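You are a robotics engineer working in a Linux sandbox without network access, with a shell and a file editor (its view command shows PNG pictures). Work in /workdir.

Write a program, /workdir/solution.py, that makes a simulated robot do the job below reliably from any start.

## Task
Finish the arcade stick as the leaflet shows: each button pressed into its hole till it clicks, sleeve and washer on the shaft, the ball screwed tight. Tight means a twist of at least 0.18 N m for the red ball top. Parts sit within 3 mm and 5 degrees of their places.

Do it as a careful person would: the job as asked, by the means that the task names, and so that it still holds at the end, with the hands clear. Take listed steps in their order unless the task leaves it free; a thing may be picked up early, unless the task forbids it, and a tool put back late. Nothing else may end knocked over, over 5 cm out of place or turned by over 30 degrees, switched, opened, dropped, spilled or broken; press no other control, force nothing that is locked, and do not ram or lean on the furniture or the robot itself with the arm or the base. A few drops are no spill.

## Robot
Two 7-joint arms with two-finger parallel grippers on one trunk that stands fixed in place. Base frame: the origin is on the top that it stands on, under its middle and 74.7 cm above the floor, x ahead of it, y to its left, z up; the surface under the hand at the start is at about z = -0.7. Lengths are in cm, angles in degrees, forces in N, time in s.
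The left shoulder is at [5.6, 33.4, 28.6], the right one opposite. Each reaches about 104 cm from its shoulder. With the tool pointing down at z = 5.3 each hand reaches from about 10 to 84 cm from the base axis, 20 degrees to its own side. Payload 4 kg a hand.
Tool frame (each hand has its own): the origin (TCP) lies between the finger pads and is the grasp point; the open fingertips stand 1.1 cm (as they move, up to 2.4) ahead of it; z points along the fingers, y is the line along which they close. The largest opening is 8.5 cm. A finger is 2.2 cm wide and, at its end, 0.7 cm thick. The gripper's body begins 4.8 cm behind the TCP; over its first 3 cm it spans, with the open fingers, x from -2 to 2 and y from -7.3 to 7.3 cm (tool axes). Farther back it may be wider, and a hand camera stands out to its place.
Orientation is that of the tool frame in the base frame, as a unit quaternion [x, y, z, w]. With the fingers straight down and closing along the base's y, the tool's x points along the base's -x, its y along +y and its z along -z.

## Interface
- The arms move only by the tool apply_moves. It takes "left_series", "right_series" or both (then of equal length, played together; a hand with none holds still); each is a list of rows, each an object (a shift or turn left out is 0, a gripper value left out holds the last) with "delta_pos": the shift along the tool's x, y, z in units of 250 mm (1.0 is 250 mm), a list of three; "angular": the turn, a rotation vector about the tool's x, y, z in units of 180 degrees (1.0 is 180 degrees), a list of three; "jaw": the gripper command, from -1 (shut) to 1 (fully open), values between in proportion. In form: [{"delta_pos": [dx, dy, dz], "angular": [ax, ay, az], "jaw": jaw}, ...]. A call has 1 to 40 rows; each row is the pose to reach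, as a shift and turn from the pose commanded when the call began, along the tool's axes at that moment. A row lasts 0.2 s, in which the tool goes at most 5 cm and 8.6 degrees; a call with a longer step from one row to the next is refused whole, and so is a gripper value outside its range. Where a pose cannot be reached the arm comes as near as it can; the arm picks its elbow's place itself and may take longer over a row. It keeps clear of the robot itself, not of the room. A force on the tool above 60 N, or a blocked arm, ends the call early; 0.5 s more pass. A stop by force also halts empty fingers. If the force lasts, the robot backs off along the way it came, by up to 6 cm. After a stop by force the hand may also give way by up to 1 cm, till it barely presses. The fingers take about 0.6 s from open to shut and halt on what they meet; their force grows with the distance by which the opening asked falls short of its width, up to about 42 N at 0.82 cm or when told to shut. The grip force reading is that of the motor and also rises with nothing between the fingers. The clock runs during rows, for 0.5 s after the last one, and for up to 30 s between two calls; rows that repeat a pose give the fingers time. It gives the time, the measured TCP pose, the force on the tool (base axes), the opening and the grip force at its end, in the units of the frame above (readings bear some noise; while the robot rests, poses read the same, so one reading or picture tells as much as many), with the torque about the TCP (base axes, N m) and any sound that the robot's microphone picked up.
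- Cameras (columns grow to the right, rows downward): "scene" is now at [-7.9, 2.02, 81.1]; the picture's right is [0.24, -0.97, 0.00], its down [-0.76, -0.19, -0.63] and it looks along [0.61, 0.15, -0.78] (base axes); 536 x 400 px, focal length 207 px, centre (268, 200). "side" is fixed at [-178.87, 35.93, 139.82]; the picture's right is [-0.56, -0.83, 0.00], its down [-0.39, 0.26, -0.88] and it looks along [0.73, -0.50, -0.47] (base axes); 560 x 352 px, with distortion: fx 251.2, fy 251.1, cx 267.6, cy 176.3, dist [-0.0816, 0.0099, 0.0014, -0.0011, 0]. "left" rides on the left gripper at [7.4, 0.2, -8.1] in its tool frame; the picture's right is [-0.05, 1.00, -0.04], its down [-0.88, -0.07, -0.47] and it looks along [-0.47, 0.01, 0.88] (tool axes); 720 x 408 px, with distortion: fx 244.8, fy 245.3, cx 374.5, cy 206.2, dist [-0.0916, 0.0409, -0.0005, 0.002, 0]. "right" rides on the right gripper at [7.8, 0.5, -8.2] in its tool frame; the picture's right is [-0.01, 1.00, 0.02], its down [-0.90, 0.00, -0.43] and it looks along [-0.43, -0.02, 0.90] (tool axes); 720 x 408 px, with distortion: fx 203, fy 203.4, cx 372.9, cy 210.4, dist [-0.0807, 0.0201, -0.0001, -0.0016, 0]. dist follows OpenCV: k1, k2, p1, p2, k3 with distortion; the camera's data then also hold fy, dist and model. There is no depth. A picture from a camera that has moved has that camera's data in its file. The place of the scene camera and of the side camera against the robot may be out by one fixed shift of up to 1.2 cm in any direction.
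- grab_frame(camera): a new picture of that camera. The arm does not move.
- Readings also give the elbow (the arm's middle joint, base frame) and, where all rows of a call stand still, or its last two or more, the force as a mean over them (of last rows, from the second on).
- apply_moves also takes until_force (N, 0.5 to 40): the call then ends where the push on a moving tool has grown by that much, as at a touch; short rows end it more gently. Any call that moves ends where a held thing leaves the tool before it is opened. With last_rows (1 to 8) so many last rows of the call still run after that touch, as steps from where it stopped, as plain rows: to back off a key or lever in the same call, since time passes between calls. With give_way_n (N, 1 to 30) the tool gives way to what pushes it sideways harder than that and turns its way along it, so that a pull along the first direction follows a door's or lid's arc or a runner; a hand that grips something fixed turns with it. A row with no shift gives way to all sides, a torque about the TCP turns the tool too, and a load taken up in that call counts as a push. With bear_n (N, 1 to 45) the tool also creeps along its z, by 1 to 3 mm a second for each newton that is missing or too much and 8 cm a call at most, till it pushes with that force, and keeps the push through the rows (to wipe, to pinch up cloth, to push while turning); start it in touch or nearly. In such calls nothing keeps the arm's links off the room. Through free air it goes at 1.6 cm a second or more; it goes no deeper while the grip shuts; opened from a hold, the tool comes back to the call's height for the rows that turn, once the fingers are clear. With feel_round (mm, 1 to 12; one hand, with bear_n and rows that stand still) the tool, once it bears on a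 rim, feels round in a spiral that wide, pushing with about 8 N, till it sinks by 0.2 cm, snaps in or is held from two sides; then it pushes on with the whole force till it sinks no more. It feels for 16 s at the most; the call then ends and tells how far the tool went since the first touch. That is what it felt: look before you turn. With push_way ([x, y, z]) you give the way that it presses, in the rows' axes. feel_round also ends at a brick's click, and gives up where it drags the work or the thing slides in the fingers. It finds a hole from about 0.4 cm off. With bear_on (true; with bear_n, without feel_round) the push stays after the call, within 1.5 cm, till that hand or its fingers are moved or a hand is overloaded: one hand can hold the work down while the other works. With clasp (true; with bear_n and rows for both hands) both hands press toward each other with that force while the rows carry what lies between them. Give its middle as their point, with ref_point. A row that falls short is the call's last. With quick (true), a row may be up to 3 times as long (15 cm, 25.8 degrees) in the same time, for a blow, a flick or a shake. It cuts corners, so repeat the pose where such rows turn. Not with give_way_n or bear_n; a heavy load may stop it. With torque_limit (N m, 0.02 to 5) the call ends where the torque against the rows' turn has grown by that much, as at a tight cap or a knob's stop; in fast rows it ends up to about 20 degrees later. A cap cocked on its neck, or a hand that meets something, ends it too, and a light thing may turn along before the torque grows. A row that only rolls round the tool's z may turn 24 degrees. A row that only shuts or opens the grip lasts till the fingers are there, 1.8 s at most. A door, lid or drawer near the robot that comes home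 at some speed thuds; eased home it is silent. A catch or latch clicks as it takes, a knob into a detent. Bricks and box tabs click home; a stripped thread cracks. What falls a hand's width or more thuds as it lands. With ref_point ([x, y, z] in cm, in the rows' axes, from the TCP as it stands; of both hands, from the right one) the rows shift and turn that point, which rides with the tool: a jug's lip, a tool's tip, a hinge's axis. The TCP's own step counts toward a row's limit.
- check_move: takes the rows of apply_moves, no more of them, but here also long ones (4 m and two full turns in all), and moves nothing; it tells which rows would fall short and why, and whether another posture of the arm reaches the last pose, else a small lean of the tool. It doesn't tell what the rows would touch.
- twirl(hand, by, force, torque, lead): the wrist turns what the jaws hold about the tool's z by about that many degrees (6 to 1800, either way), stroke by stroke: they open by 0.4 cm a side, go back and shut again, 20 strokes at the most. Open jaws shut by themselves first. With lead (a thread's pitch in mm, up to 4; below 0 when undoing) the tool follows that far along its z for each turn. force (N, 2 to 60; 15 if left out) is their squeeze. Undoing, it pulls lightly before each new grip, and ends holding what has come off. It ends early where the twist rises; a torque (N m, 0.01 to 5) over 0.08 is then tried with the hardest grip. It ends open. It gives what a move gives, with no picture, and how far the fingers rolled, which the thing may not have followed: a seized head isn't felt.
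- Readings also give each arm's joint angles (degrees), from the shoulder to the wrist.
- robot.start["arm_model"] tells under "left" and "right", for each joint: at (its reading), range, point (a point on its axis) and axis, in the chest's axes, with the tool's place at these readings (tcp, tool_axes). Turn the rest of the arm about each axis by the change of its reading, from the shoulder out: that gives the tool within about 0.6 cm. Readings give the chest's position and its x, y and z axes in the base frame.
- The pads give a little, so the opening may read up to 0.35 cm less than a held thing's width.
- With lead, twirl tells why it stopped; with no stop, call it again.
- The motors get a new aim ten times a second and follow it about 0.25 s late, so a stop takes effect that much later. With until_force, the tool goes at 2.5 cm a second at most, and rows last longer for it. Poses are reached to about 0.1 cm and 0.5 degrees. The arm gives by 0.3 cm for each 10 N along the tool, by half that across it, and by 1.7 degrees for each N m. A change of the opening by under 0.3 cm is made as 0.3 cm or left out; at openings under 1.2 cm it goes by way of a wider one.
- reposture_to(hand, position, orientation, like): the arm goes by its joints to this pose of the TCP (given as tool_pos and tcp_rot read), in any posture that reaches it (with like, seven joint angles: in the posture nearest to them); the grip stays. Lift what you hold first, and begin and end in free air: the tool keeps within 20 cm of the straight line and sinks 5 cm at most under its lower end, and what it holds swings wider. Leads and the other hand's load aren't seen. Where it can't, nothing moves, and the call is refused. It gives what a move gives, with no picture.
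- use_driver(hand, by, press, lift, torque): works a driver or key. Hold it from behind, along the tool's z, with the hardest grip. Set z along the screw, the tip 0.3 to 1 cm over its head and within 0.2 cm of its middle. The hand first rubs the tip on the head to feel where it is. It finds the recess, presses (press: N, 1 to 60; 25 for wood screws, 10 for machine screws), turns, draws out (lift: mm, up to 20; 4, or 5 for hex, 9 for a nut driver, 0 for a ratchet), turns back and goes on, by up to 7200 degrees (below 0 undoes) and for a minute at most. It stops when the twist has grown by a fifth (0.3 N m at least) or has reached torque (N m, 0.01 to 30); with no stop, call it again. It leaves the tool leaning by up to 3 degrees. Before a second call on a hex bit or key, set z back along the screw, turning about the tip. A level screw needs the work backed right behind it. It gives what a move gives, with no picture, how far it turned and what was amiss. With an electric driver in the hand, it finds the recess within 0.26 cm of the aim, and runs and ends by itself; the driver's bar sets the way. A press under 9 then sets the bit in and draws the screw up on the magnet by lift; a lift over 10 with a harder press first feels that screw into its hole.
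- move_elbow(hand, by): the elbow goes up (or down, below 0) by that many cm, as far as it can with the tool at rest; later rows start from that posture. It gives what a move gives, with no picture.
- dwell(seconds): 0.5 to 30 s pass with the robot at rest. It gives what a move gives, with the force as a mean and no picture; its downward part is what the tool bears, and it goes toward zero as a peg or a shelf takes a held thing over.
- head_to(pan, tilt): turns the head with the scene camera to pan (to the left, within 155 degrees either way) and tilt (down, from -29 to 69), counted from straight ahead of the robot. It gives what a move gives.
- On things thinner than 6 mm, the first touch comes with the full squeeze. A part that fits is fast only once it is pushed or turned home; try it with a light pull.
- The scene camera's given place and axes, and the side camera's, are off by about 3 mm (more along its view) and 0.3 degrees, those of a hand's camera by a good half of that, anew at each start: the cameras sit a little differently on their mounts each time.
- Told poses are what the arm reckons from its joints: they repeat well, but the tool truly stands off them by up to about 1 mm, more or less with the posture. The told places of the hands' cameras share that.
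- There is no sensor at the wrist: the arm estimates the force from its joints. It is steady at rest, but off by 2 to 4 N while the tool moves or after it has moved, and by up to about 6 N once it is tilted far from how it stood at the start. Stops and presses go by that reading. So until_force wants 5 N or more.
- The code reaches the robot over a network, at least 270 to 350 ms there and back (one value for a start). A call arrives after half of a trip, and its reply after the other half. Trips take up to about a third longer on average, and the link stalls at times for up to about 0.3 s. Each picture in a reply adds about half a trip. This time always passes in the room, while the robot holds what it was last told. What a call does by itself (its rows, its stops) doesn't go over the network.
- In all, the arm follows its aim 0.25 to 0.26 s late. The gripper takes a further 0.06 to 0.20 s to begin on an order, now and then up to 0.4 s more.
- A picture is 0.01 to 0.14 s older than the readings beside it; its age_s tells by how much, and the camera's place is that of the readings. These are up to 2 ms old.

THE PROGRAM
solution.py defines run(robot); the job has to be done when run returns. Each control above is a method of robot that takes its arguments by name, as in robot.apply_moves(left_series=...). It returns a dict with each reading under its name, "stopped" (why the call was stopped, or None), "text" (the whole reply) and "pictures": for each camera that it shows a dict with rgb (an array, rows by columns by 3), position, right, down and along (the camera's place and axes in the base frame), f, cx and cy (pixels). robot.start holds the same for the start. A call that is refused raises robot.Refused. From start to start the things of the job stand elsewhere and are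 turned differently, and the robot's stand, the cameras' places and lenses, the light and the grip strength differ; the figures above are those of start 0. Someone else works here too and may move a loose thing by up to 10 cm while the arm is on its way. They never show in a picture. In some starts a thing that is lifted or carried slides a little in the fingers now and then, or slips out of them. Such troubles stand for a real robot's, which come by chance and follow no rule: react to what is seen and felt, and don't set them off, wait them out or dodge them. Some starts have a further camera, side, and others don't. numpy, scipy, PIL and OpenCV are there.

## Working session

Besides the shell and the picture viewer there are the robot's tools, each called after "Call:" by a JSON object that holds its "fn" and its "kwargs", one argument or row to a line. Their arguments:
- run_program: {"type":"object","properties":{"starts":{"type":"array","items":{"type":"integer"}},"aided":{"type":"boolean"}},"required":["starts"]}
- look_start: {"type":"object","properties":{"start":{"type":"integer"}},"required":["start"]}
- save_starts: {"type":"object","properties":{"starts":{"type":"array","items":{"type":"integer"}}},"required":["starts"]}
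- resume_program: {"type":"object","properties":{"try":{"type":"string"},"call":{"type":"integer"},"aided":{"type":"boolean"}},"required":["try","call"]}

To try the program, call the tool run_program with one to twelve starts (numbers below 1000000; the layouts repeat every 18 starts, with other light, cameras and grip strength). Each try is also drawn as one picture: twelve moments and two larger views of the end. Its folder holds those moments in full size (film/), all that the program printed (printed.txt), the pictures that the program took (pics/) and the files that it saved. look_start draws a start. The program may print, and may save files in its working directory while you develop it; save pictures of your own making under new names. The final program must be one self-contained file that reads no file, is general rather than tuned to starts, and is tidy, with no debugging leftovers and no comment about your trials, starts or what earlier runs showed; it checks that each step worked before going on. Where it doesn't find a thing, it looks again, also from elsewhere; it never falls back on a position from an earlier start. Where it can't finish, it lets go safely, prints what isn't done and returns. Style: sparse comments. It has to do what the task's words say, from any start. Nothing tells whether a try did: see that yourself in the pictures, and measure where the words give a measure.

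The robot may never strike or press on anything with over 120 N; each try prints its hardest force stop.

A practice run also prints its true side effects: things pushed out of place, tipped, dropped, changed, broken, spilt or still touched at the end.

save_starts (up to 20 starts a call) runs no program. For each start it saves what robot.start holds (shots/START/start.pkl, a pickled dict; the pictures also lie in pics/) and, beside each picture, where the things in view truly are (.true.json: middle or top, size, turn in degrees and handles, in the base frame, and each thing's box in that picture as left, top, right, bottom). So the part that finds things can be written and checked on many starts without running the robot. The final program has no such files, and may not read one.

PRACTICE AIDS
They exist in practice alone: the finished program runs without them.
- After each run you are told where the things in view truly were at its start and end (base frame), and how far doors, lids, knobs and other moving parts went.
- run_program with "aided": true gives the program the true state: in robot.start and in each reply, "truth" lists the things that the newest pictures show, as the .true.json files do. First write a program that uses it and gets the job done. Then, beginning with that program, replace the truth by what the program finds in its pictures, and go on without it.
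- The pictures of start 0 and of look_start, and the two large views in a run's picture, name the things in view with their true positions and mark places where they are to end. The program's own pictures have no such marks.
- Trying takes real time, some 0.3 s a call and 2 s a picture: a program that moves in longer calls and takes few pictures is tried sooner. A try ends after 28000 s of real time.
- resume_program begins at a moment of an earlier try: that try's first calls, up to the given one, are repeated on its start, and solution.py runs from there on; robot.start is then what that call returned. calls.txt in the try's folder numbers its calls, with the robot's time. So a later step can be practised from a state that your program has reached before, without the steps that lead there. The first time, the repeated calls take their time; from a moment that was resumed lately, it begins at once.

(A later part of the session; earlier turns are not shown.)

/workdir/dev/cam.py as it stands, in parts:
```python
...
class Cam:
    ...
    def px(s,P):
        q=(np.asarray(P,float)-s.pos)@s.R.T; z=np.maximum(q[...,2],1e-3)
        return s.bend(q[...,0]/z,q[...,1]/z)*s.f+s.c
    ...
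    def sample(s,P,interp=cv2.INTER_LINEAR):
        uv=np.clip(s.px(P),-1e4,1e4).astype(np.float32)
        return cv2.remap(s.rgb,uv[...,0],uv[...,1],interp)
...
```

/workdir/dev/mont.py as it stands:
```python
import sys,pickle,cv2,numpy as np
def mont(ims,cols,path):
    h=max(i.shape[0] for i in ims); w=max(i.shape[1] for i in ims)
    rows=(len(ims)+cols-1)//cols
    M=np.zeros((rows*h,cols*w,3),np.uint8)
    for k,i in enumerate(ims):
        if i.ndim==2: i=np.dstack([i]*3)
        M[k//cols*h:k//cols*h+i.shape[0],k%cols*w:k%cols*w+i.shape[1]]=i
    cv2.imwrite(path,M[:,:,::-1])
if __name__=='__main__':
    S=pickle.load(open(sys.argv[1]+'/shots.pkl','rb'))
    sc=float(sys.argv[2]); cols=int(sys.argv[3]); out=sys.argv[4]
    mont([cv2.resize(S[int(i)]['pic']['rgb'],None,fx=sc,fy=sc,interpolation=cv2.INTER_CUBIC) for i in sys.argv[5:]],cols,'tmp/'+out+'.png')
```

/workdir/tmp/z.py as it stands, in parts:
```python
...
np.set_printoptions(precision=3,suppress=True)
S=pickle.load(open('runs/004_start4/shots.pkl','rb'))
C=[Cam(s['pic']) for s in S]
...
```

View /workdir/tmp/a.png

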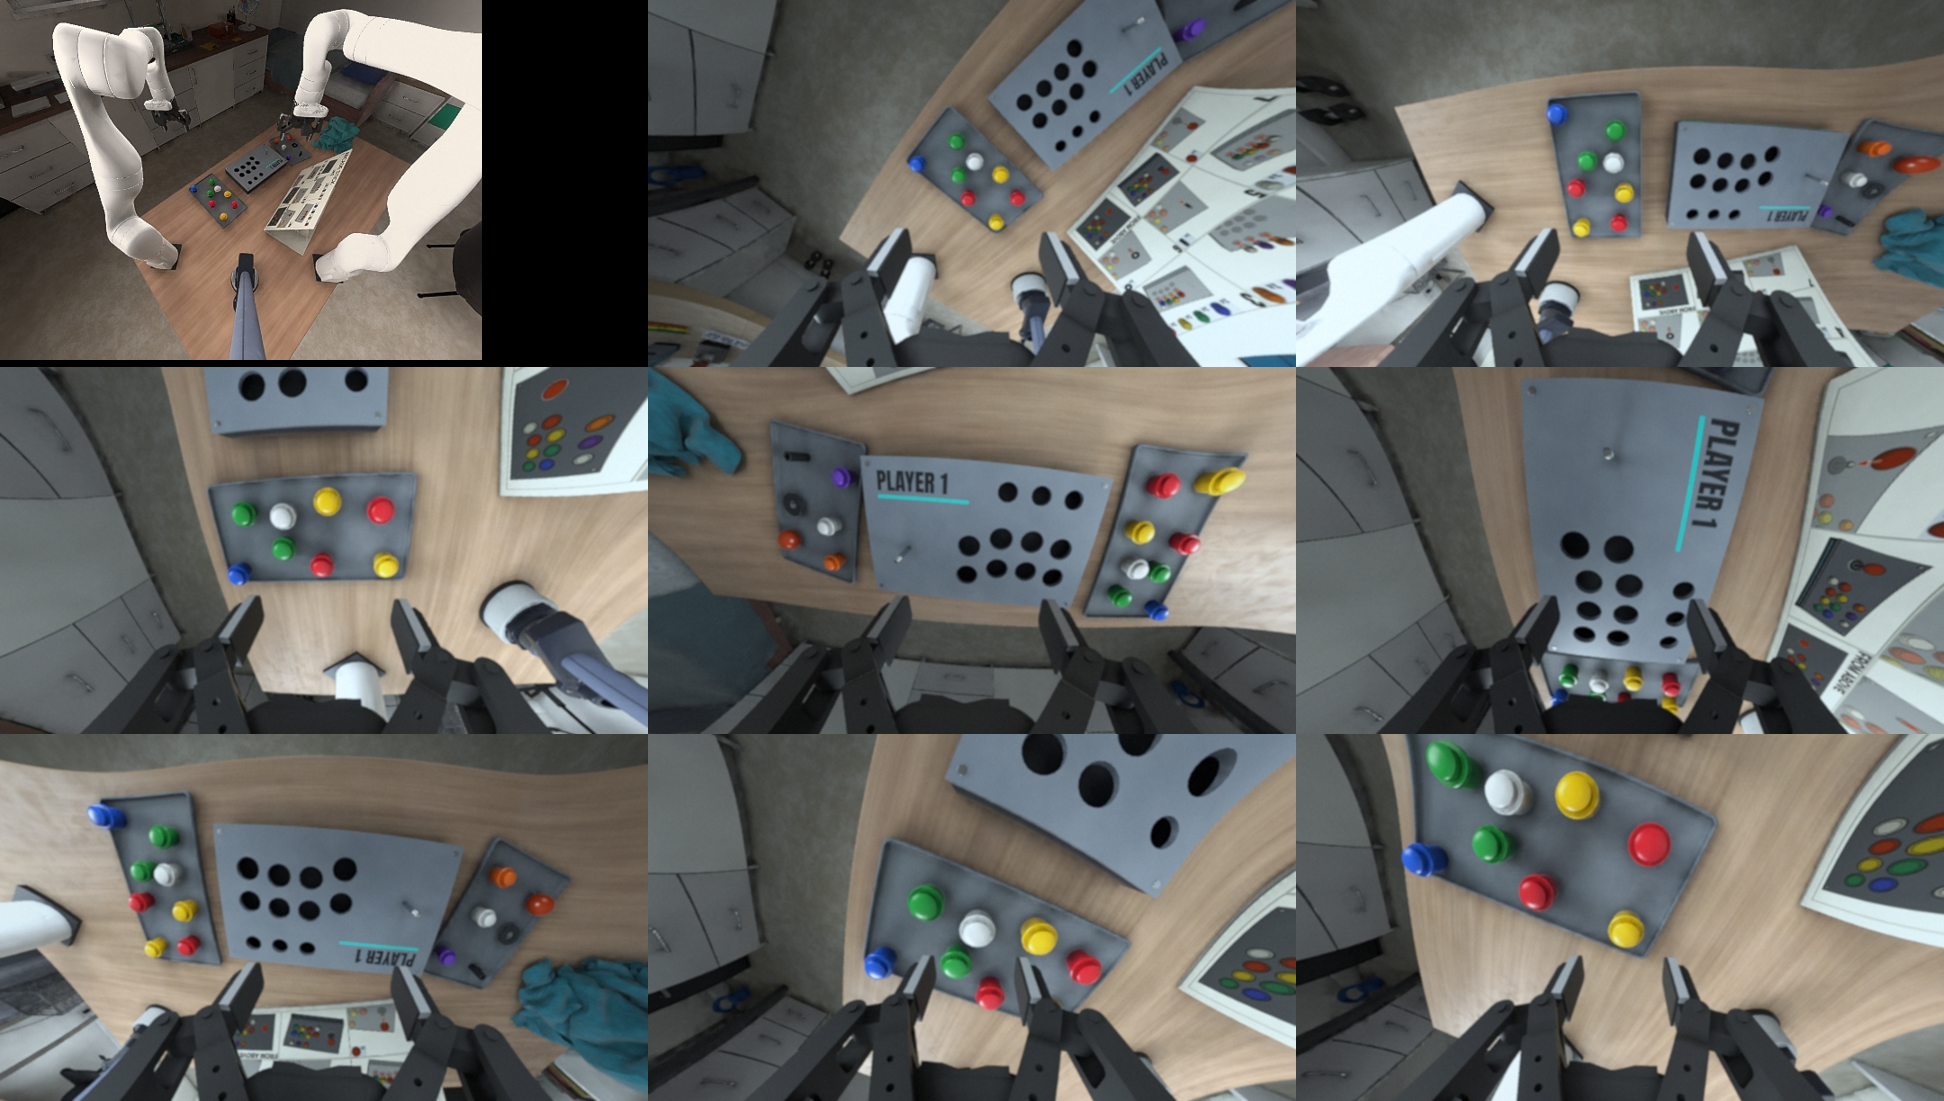

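View /workdir/tmp/b.png

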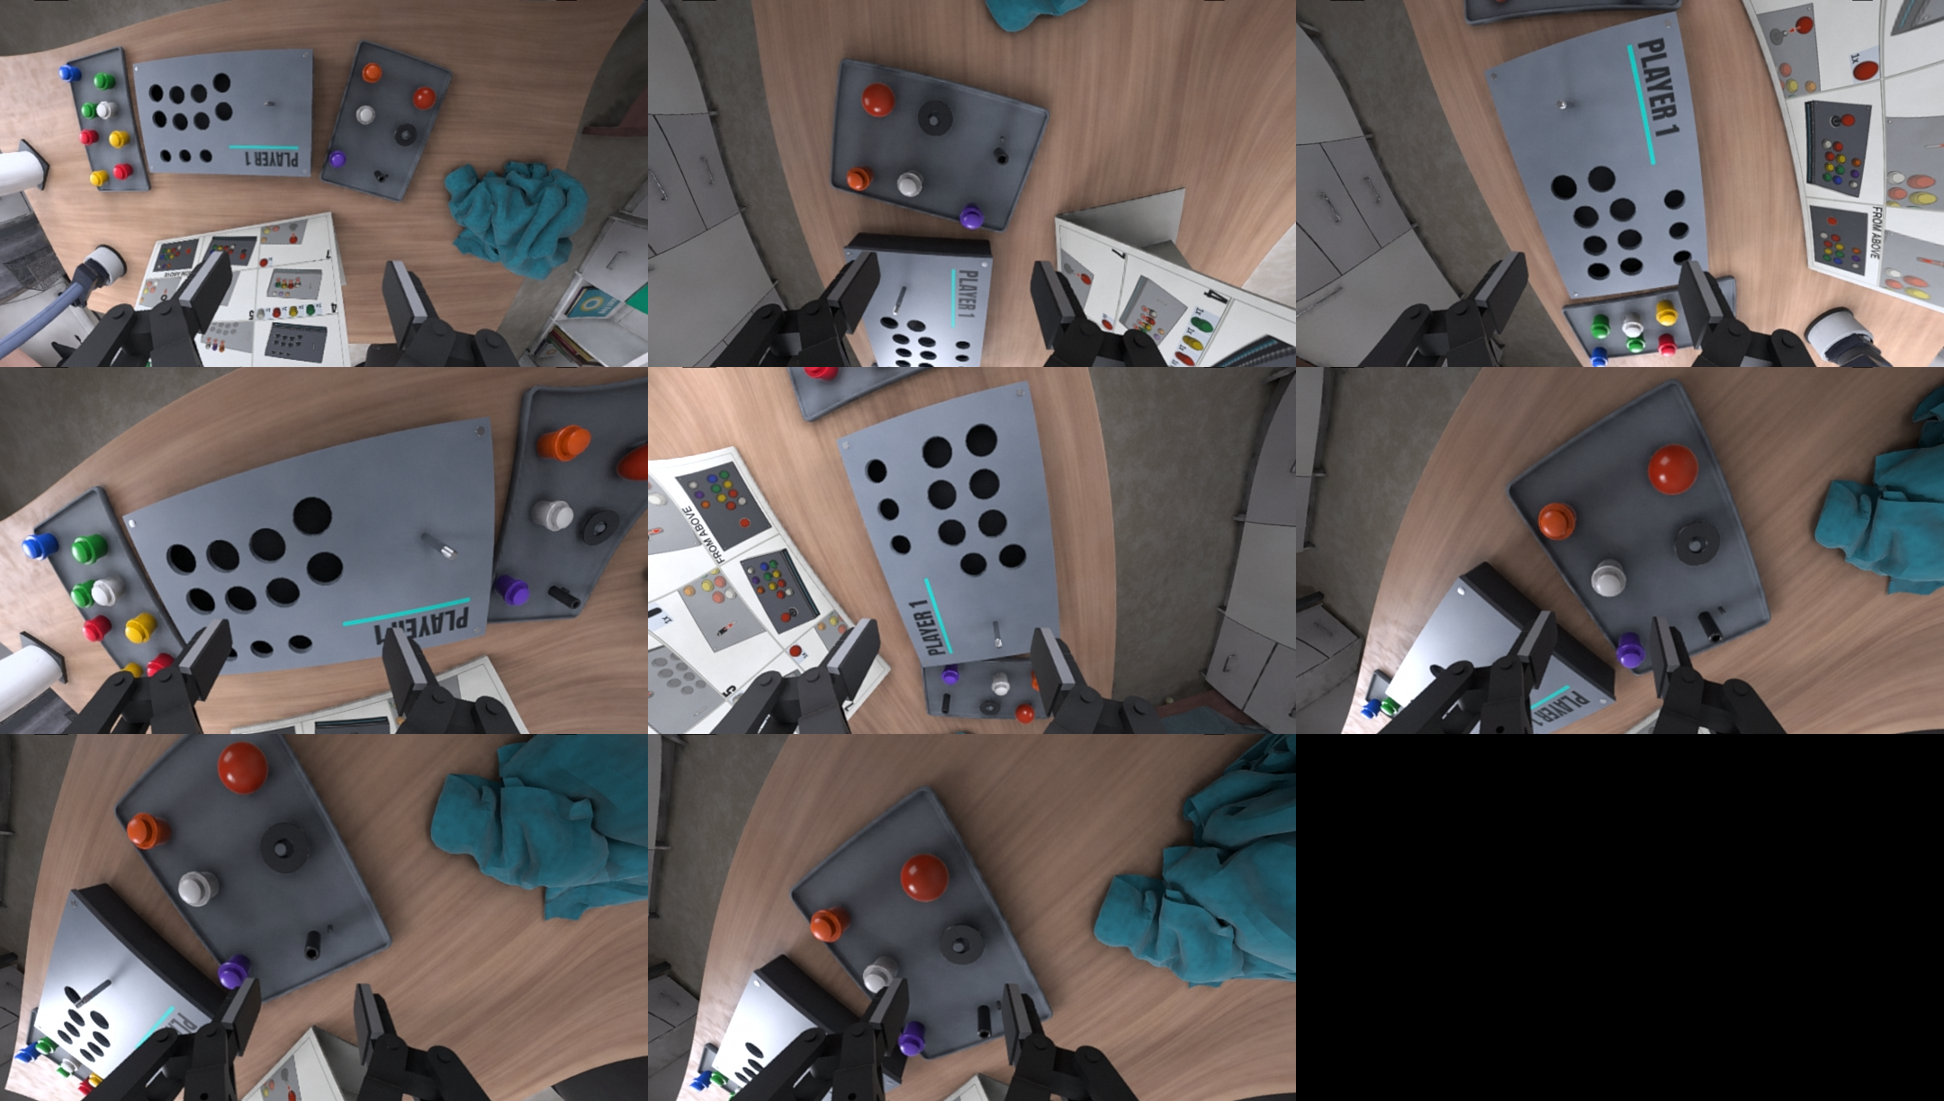

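```bash
cd /workdir; cat > tmp/leaf.py <<'E'
import sys,pickle,glob,cv2,numpy as np
sys.path.insert(0,'dev')
from cam import *; from mont import mont
ims=[]
for d in sorted(glob.glob('runs/009_*')):
    S=pickle.load(open(d+'/shots.pkl','rb'))
    L=[t for s in S for t in s['truth'] if 'leaflet' in t['name']][0]
    c=np.array(L['centre']); a=np.radians(L['yaw']); u=np.array([np.cos(a),np.sin(a),0]); n=np.array([np.sin(a),-np.cos(a),0])
    sz=L['size']
    b=c+n*19.3/2-[0,0,26.5/2]; v=-n*19.3+[0,0,26.5]; v/=np.linalg.norm(v)
    X,Y=np.meshgrid(np.arange(-2,21,.04),np.arange(13,0,-.04))
    P=b+X[...,None]*u+Y[...,None]*v
    im=Cam(S[13]['pic']).sample(P); cv2.putText(im,d[9:],(5,20),0,.7,(255,0,0),2)
    ims.append(im)
print(L)
mont(ims,3,'tmp/a.png')
E
python3 tmp/leaf.py
```

```text
Traceback (most recent call last):
  File "/workdir/tmp/leaf.py", line 7, in <module>
    L=[t for s in S for t in s['truth'] if 'leaflet' in t['name']][0]
      ~~~~~~~~~~~~~~~~~~~~~~~~~~~~~~~~~~~~~~~~~~~~~~~~~~~~~~~~~~~~^^^
IndexError: list index out of range
```

View /workdir/tmp/a.png

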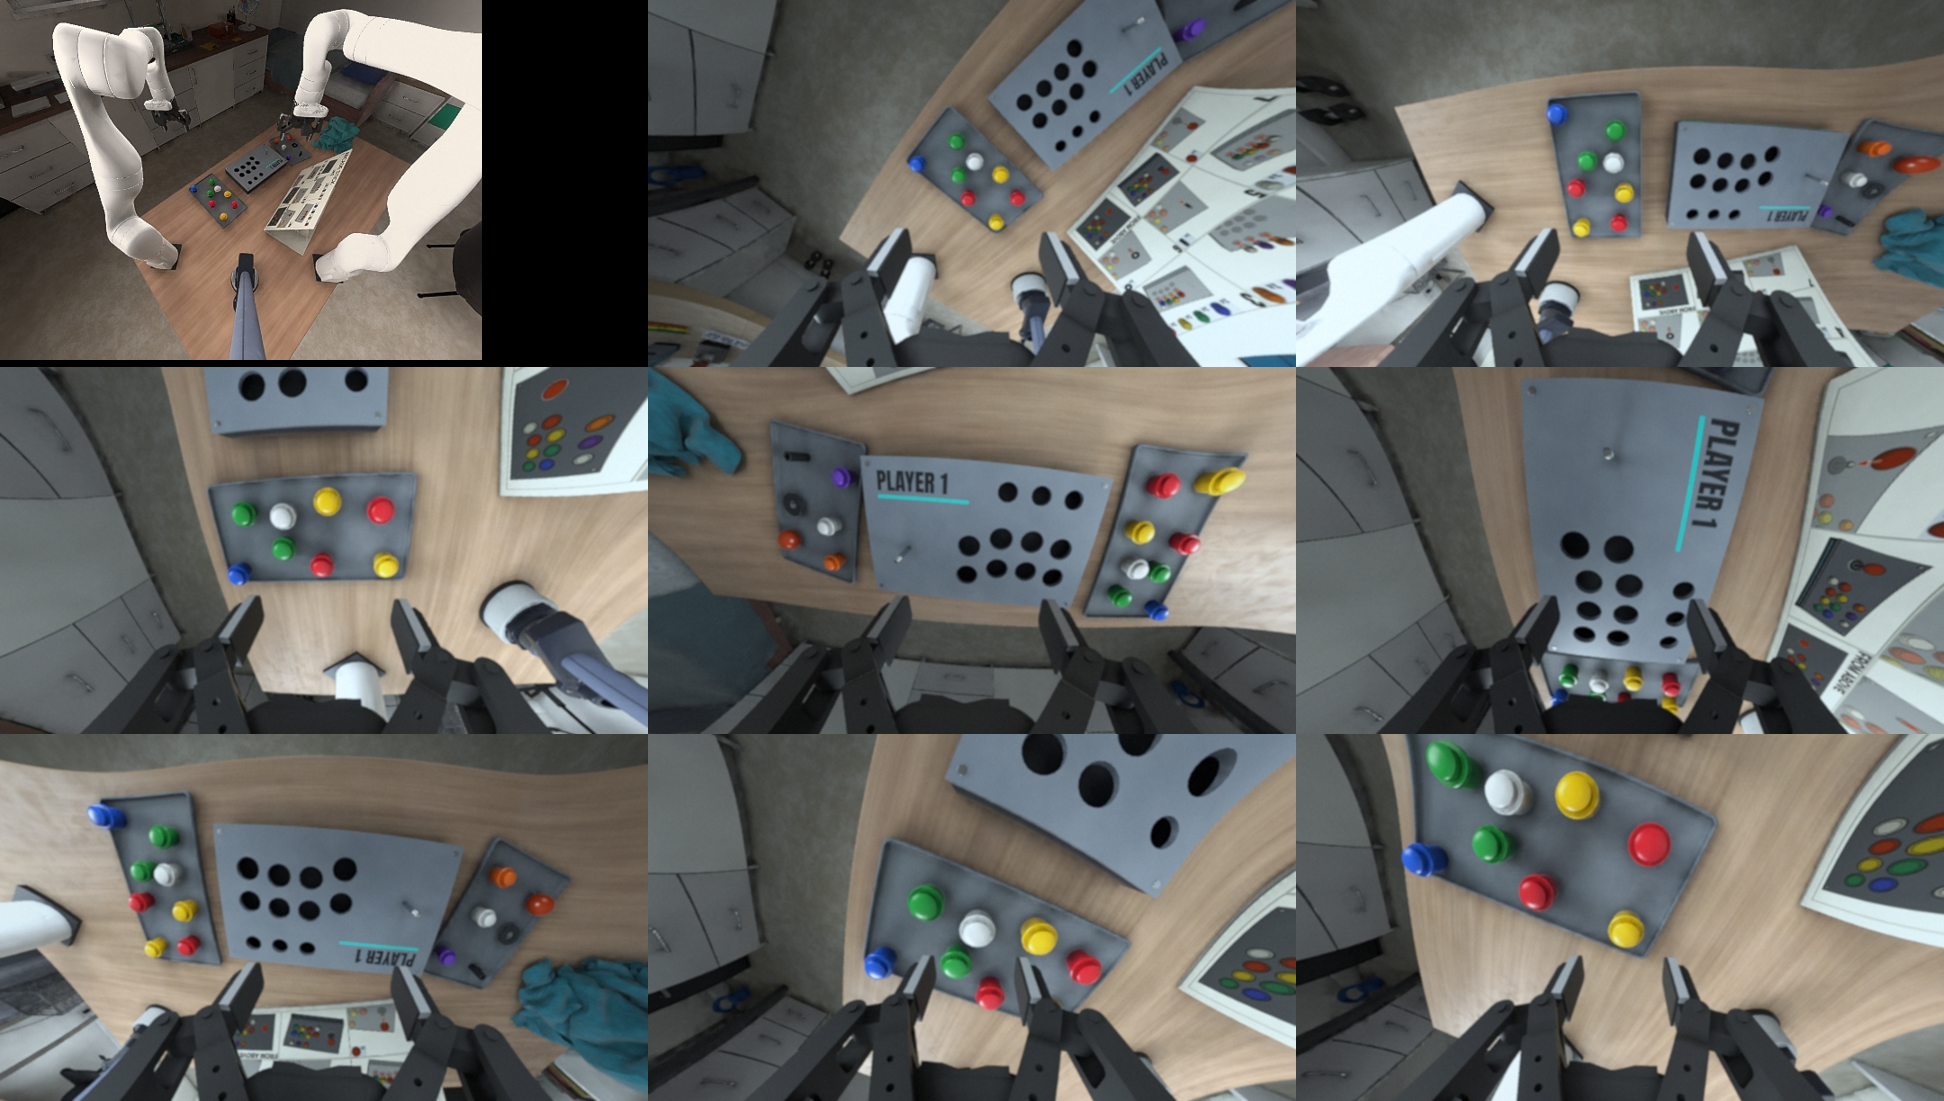

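```bash
cd /workdir; cat > dev/all.py <<'E'
import sys,pickle,glob,cv2,numpy as np
sys.path.insert(0,'dev')
from mont import mont
ims=[]
idx=int(sys.argv[2]); sc=float(sys.argv[3])
for d in sorted(glob.glob('runs/%s_*'%sys.argv[1])):
    S=pickle.load(open(d+'/shots.pkl','rb'))
    im=S[idx]['pic']['rgb']
    if len(sys.argv)>5:
        a,b,c,e=map(int,sys.argv[5:9]); im=im[b:e,a:c]
    im=cv2.resize(im,None,fx=sc,fy=sc,interpolation=cv2.INTER_CUBIC); cv2.putText(im,d[9:],(5,20),0,.7,(255,0,0),2)
    ims.append(im)
mont(ims,int(sys.argv[4]),'tmp/a.png')
E
python3 dev/all.py 009 13 1.4 4 0 30 330 330
```

```text
(no output)
```

View /workdir/tmp/a.png

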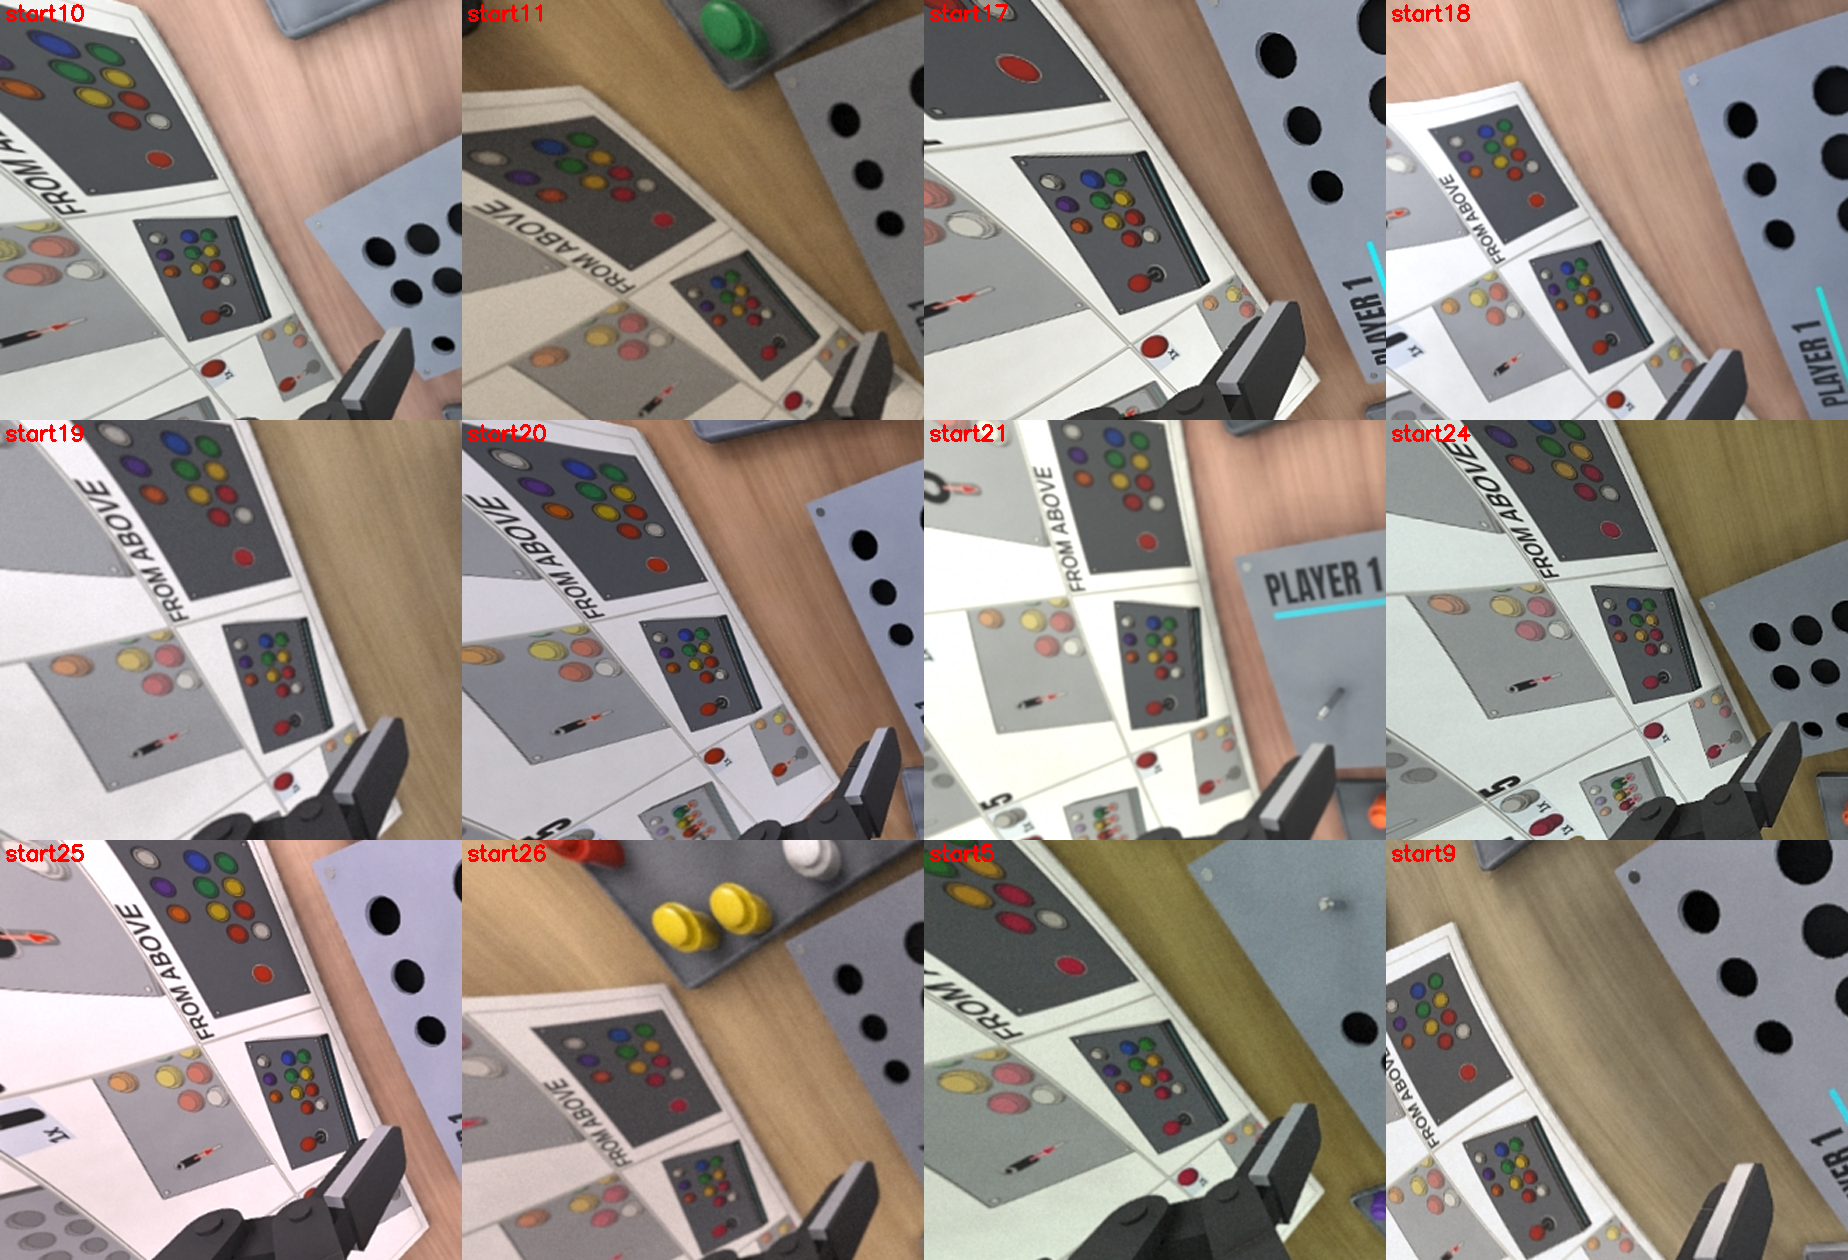

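```bash
cd /workdir; cat > tmp/col.py <<'E'
import sys,pickle,glob,cv2,numpy as np,collections
sys.path.insert(0,'dev')
from cam import *; from mont import mont
R=collections.defaultdict(list); ims=collections.defaultdict(list)
for d in sorted(glob.glob('runs/009_*')):
    S=pickle.load(open(d+'/shots.pkl','rb'))
    seen=set()
    for i in (3,10,2,9,1):
        c=Cam(S[i]['pic'])
        for t in S[i]['truth']:
            n=t['name']
            if n in seen or not(n.endswith('button') or n in('shaft sleeve','dust washer','red ball top')): continue
            p=np.array(t['centre'])+[0,0,1.2 if 'button' in n else 0]
            r={'shaft sleeve':.25,'dust washer':1.4}.get(n,.6)
            a=np.linspace(0,6.28,16); P=p+r*np.c_[np.cos(a),np.sin(a),0*a]
            uv=c.px(p)
            if not(30<uv[0]<690 and 30<uv[1]<250): continue
            seen.add(n)
            col=np.median(c.sample(P[None])[0],0).astype(np.float32)/255
            h=cv2.cvtColor(col[None,None],cv2.COLOR_RGB2HSV)[0,0]
            R[n].append('%d/%d/%d'%(h[0],h[1]*100,h[2]*100))
            u,v=uv.astype(int); ims[n].append(cv2.resize(c.rgb[v-30:v+30,u-30:u+30],None,fx=2,fy=2,interpolation=cv2.INTER_CUBIC))
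for n in sorted(R): print(n,' '.join(R[n]))
mont([i for n in sorted(ims) for i in (ims[n]+[ims[n][0]*0]*12)[:12]],12,'tmp/a.png')
E
python3 tmp/col.py
```

```text
dust washer 240/2/14 35/9/21 259/2/25 226/11/15 240/6/22 244/11/20 179/1/28 228/4/21 287/9/20 348/3/25 155/4/21 275/3/24
large blue button 220/74/86 225/67/68 227/66/76 221/76/80 222/63/66 213/72/79 221/72/78 221/72/75 220/73/83 227/58/77 217/65/83 220/63/89
large green button 135/64/69 132/60/55 136/62/57 135/66/60 131/56/60 122/59/67 129/56/62 115/62/59 132/67/66 132/49/64 124/56/74 134/70/91
large red button 359/71/75 6/79/76 6/79/80 355/72/80 6/76/79 347/74/86 352/73/89 350/82/88 358/75/79 6/70/81 358/67/90 6/84/92
large white button 166/5/94 34/7/87 11/4/84 198/10/90 51/10/91 67/1/98 279/2/89 359/12/100 311/8/94 49/6/97 70/2/100 39/3/93
large yellow button 58/61/90 48/78/81 51/74/82 55/70/92 50/75/87 45/65/97 43/78/88 34/84/99 53/75/86 50/69/100 49/73/98 59/68/100
red ball top 0/75/53 9/80/51 10/83/67 8/80/48 344/79/66 10/90/93 4/66/56 1/68/57 6/84/69 347/75/61 12/83/52 348/72/73
shaft sleeve 213/7/22 47/7/12 222/10/18 228/15/12 234/13/14 240/13/20 228/6/14 197/7/17 287/9/20 282/6/20 179/12/11 248/5/24
small orange button 21/75/72 24/83/84 26/81/82 15/82/63 20/73/74 18/68/87 14/69/89 14/68/78 19/81/93 22/79/84 22/72/69 31/75/98
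small purple button 260/52/51 269/55/61 266/61/76 257/64/58 262/57/61 259/60/79 259/57/80 256/56/59 263/60/64 268/54/62 259/54/53 283/60/88
small white button 159/0/65 30/8/89 179/0/87 246/2/60 259/3/78 256/6/93 286/1/98 108/2/70 324/7/86 10/6/87 139/5/72 37/3/93
```

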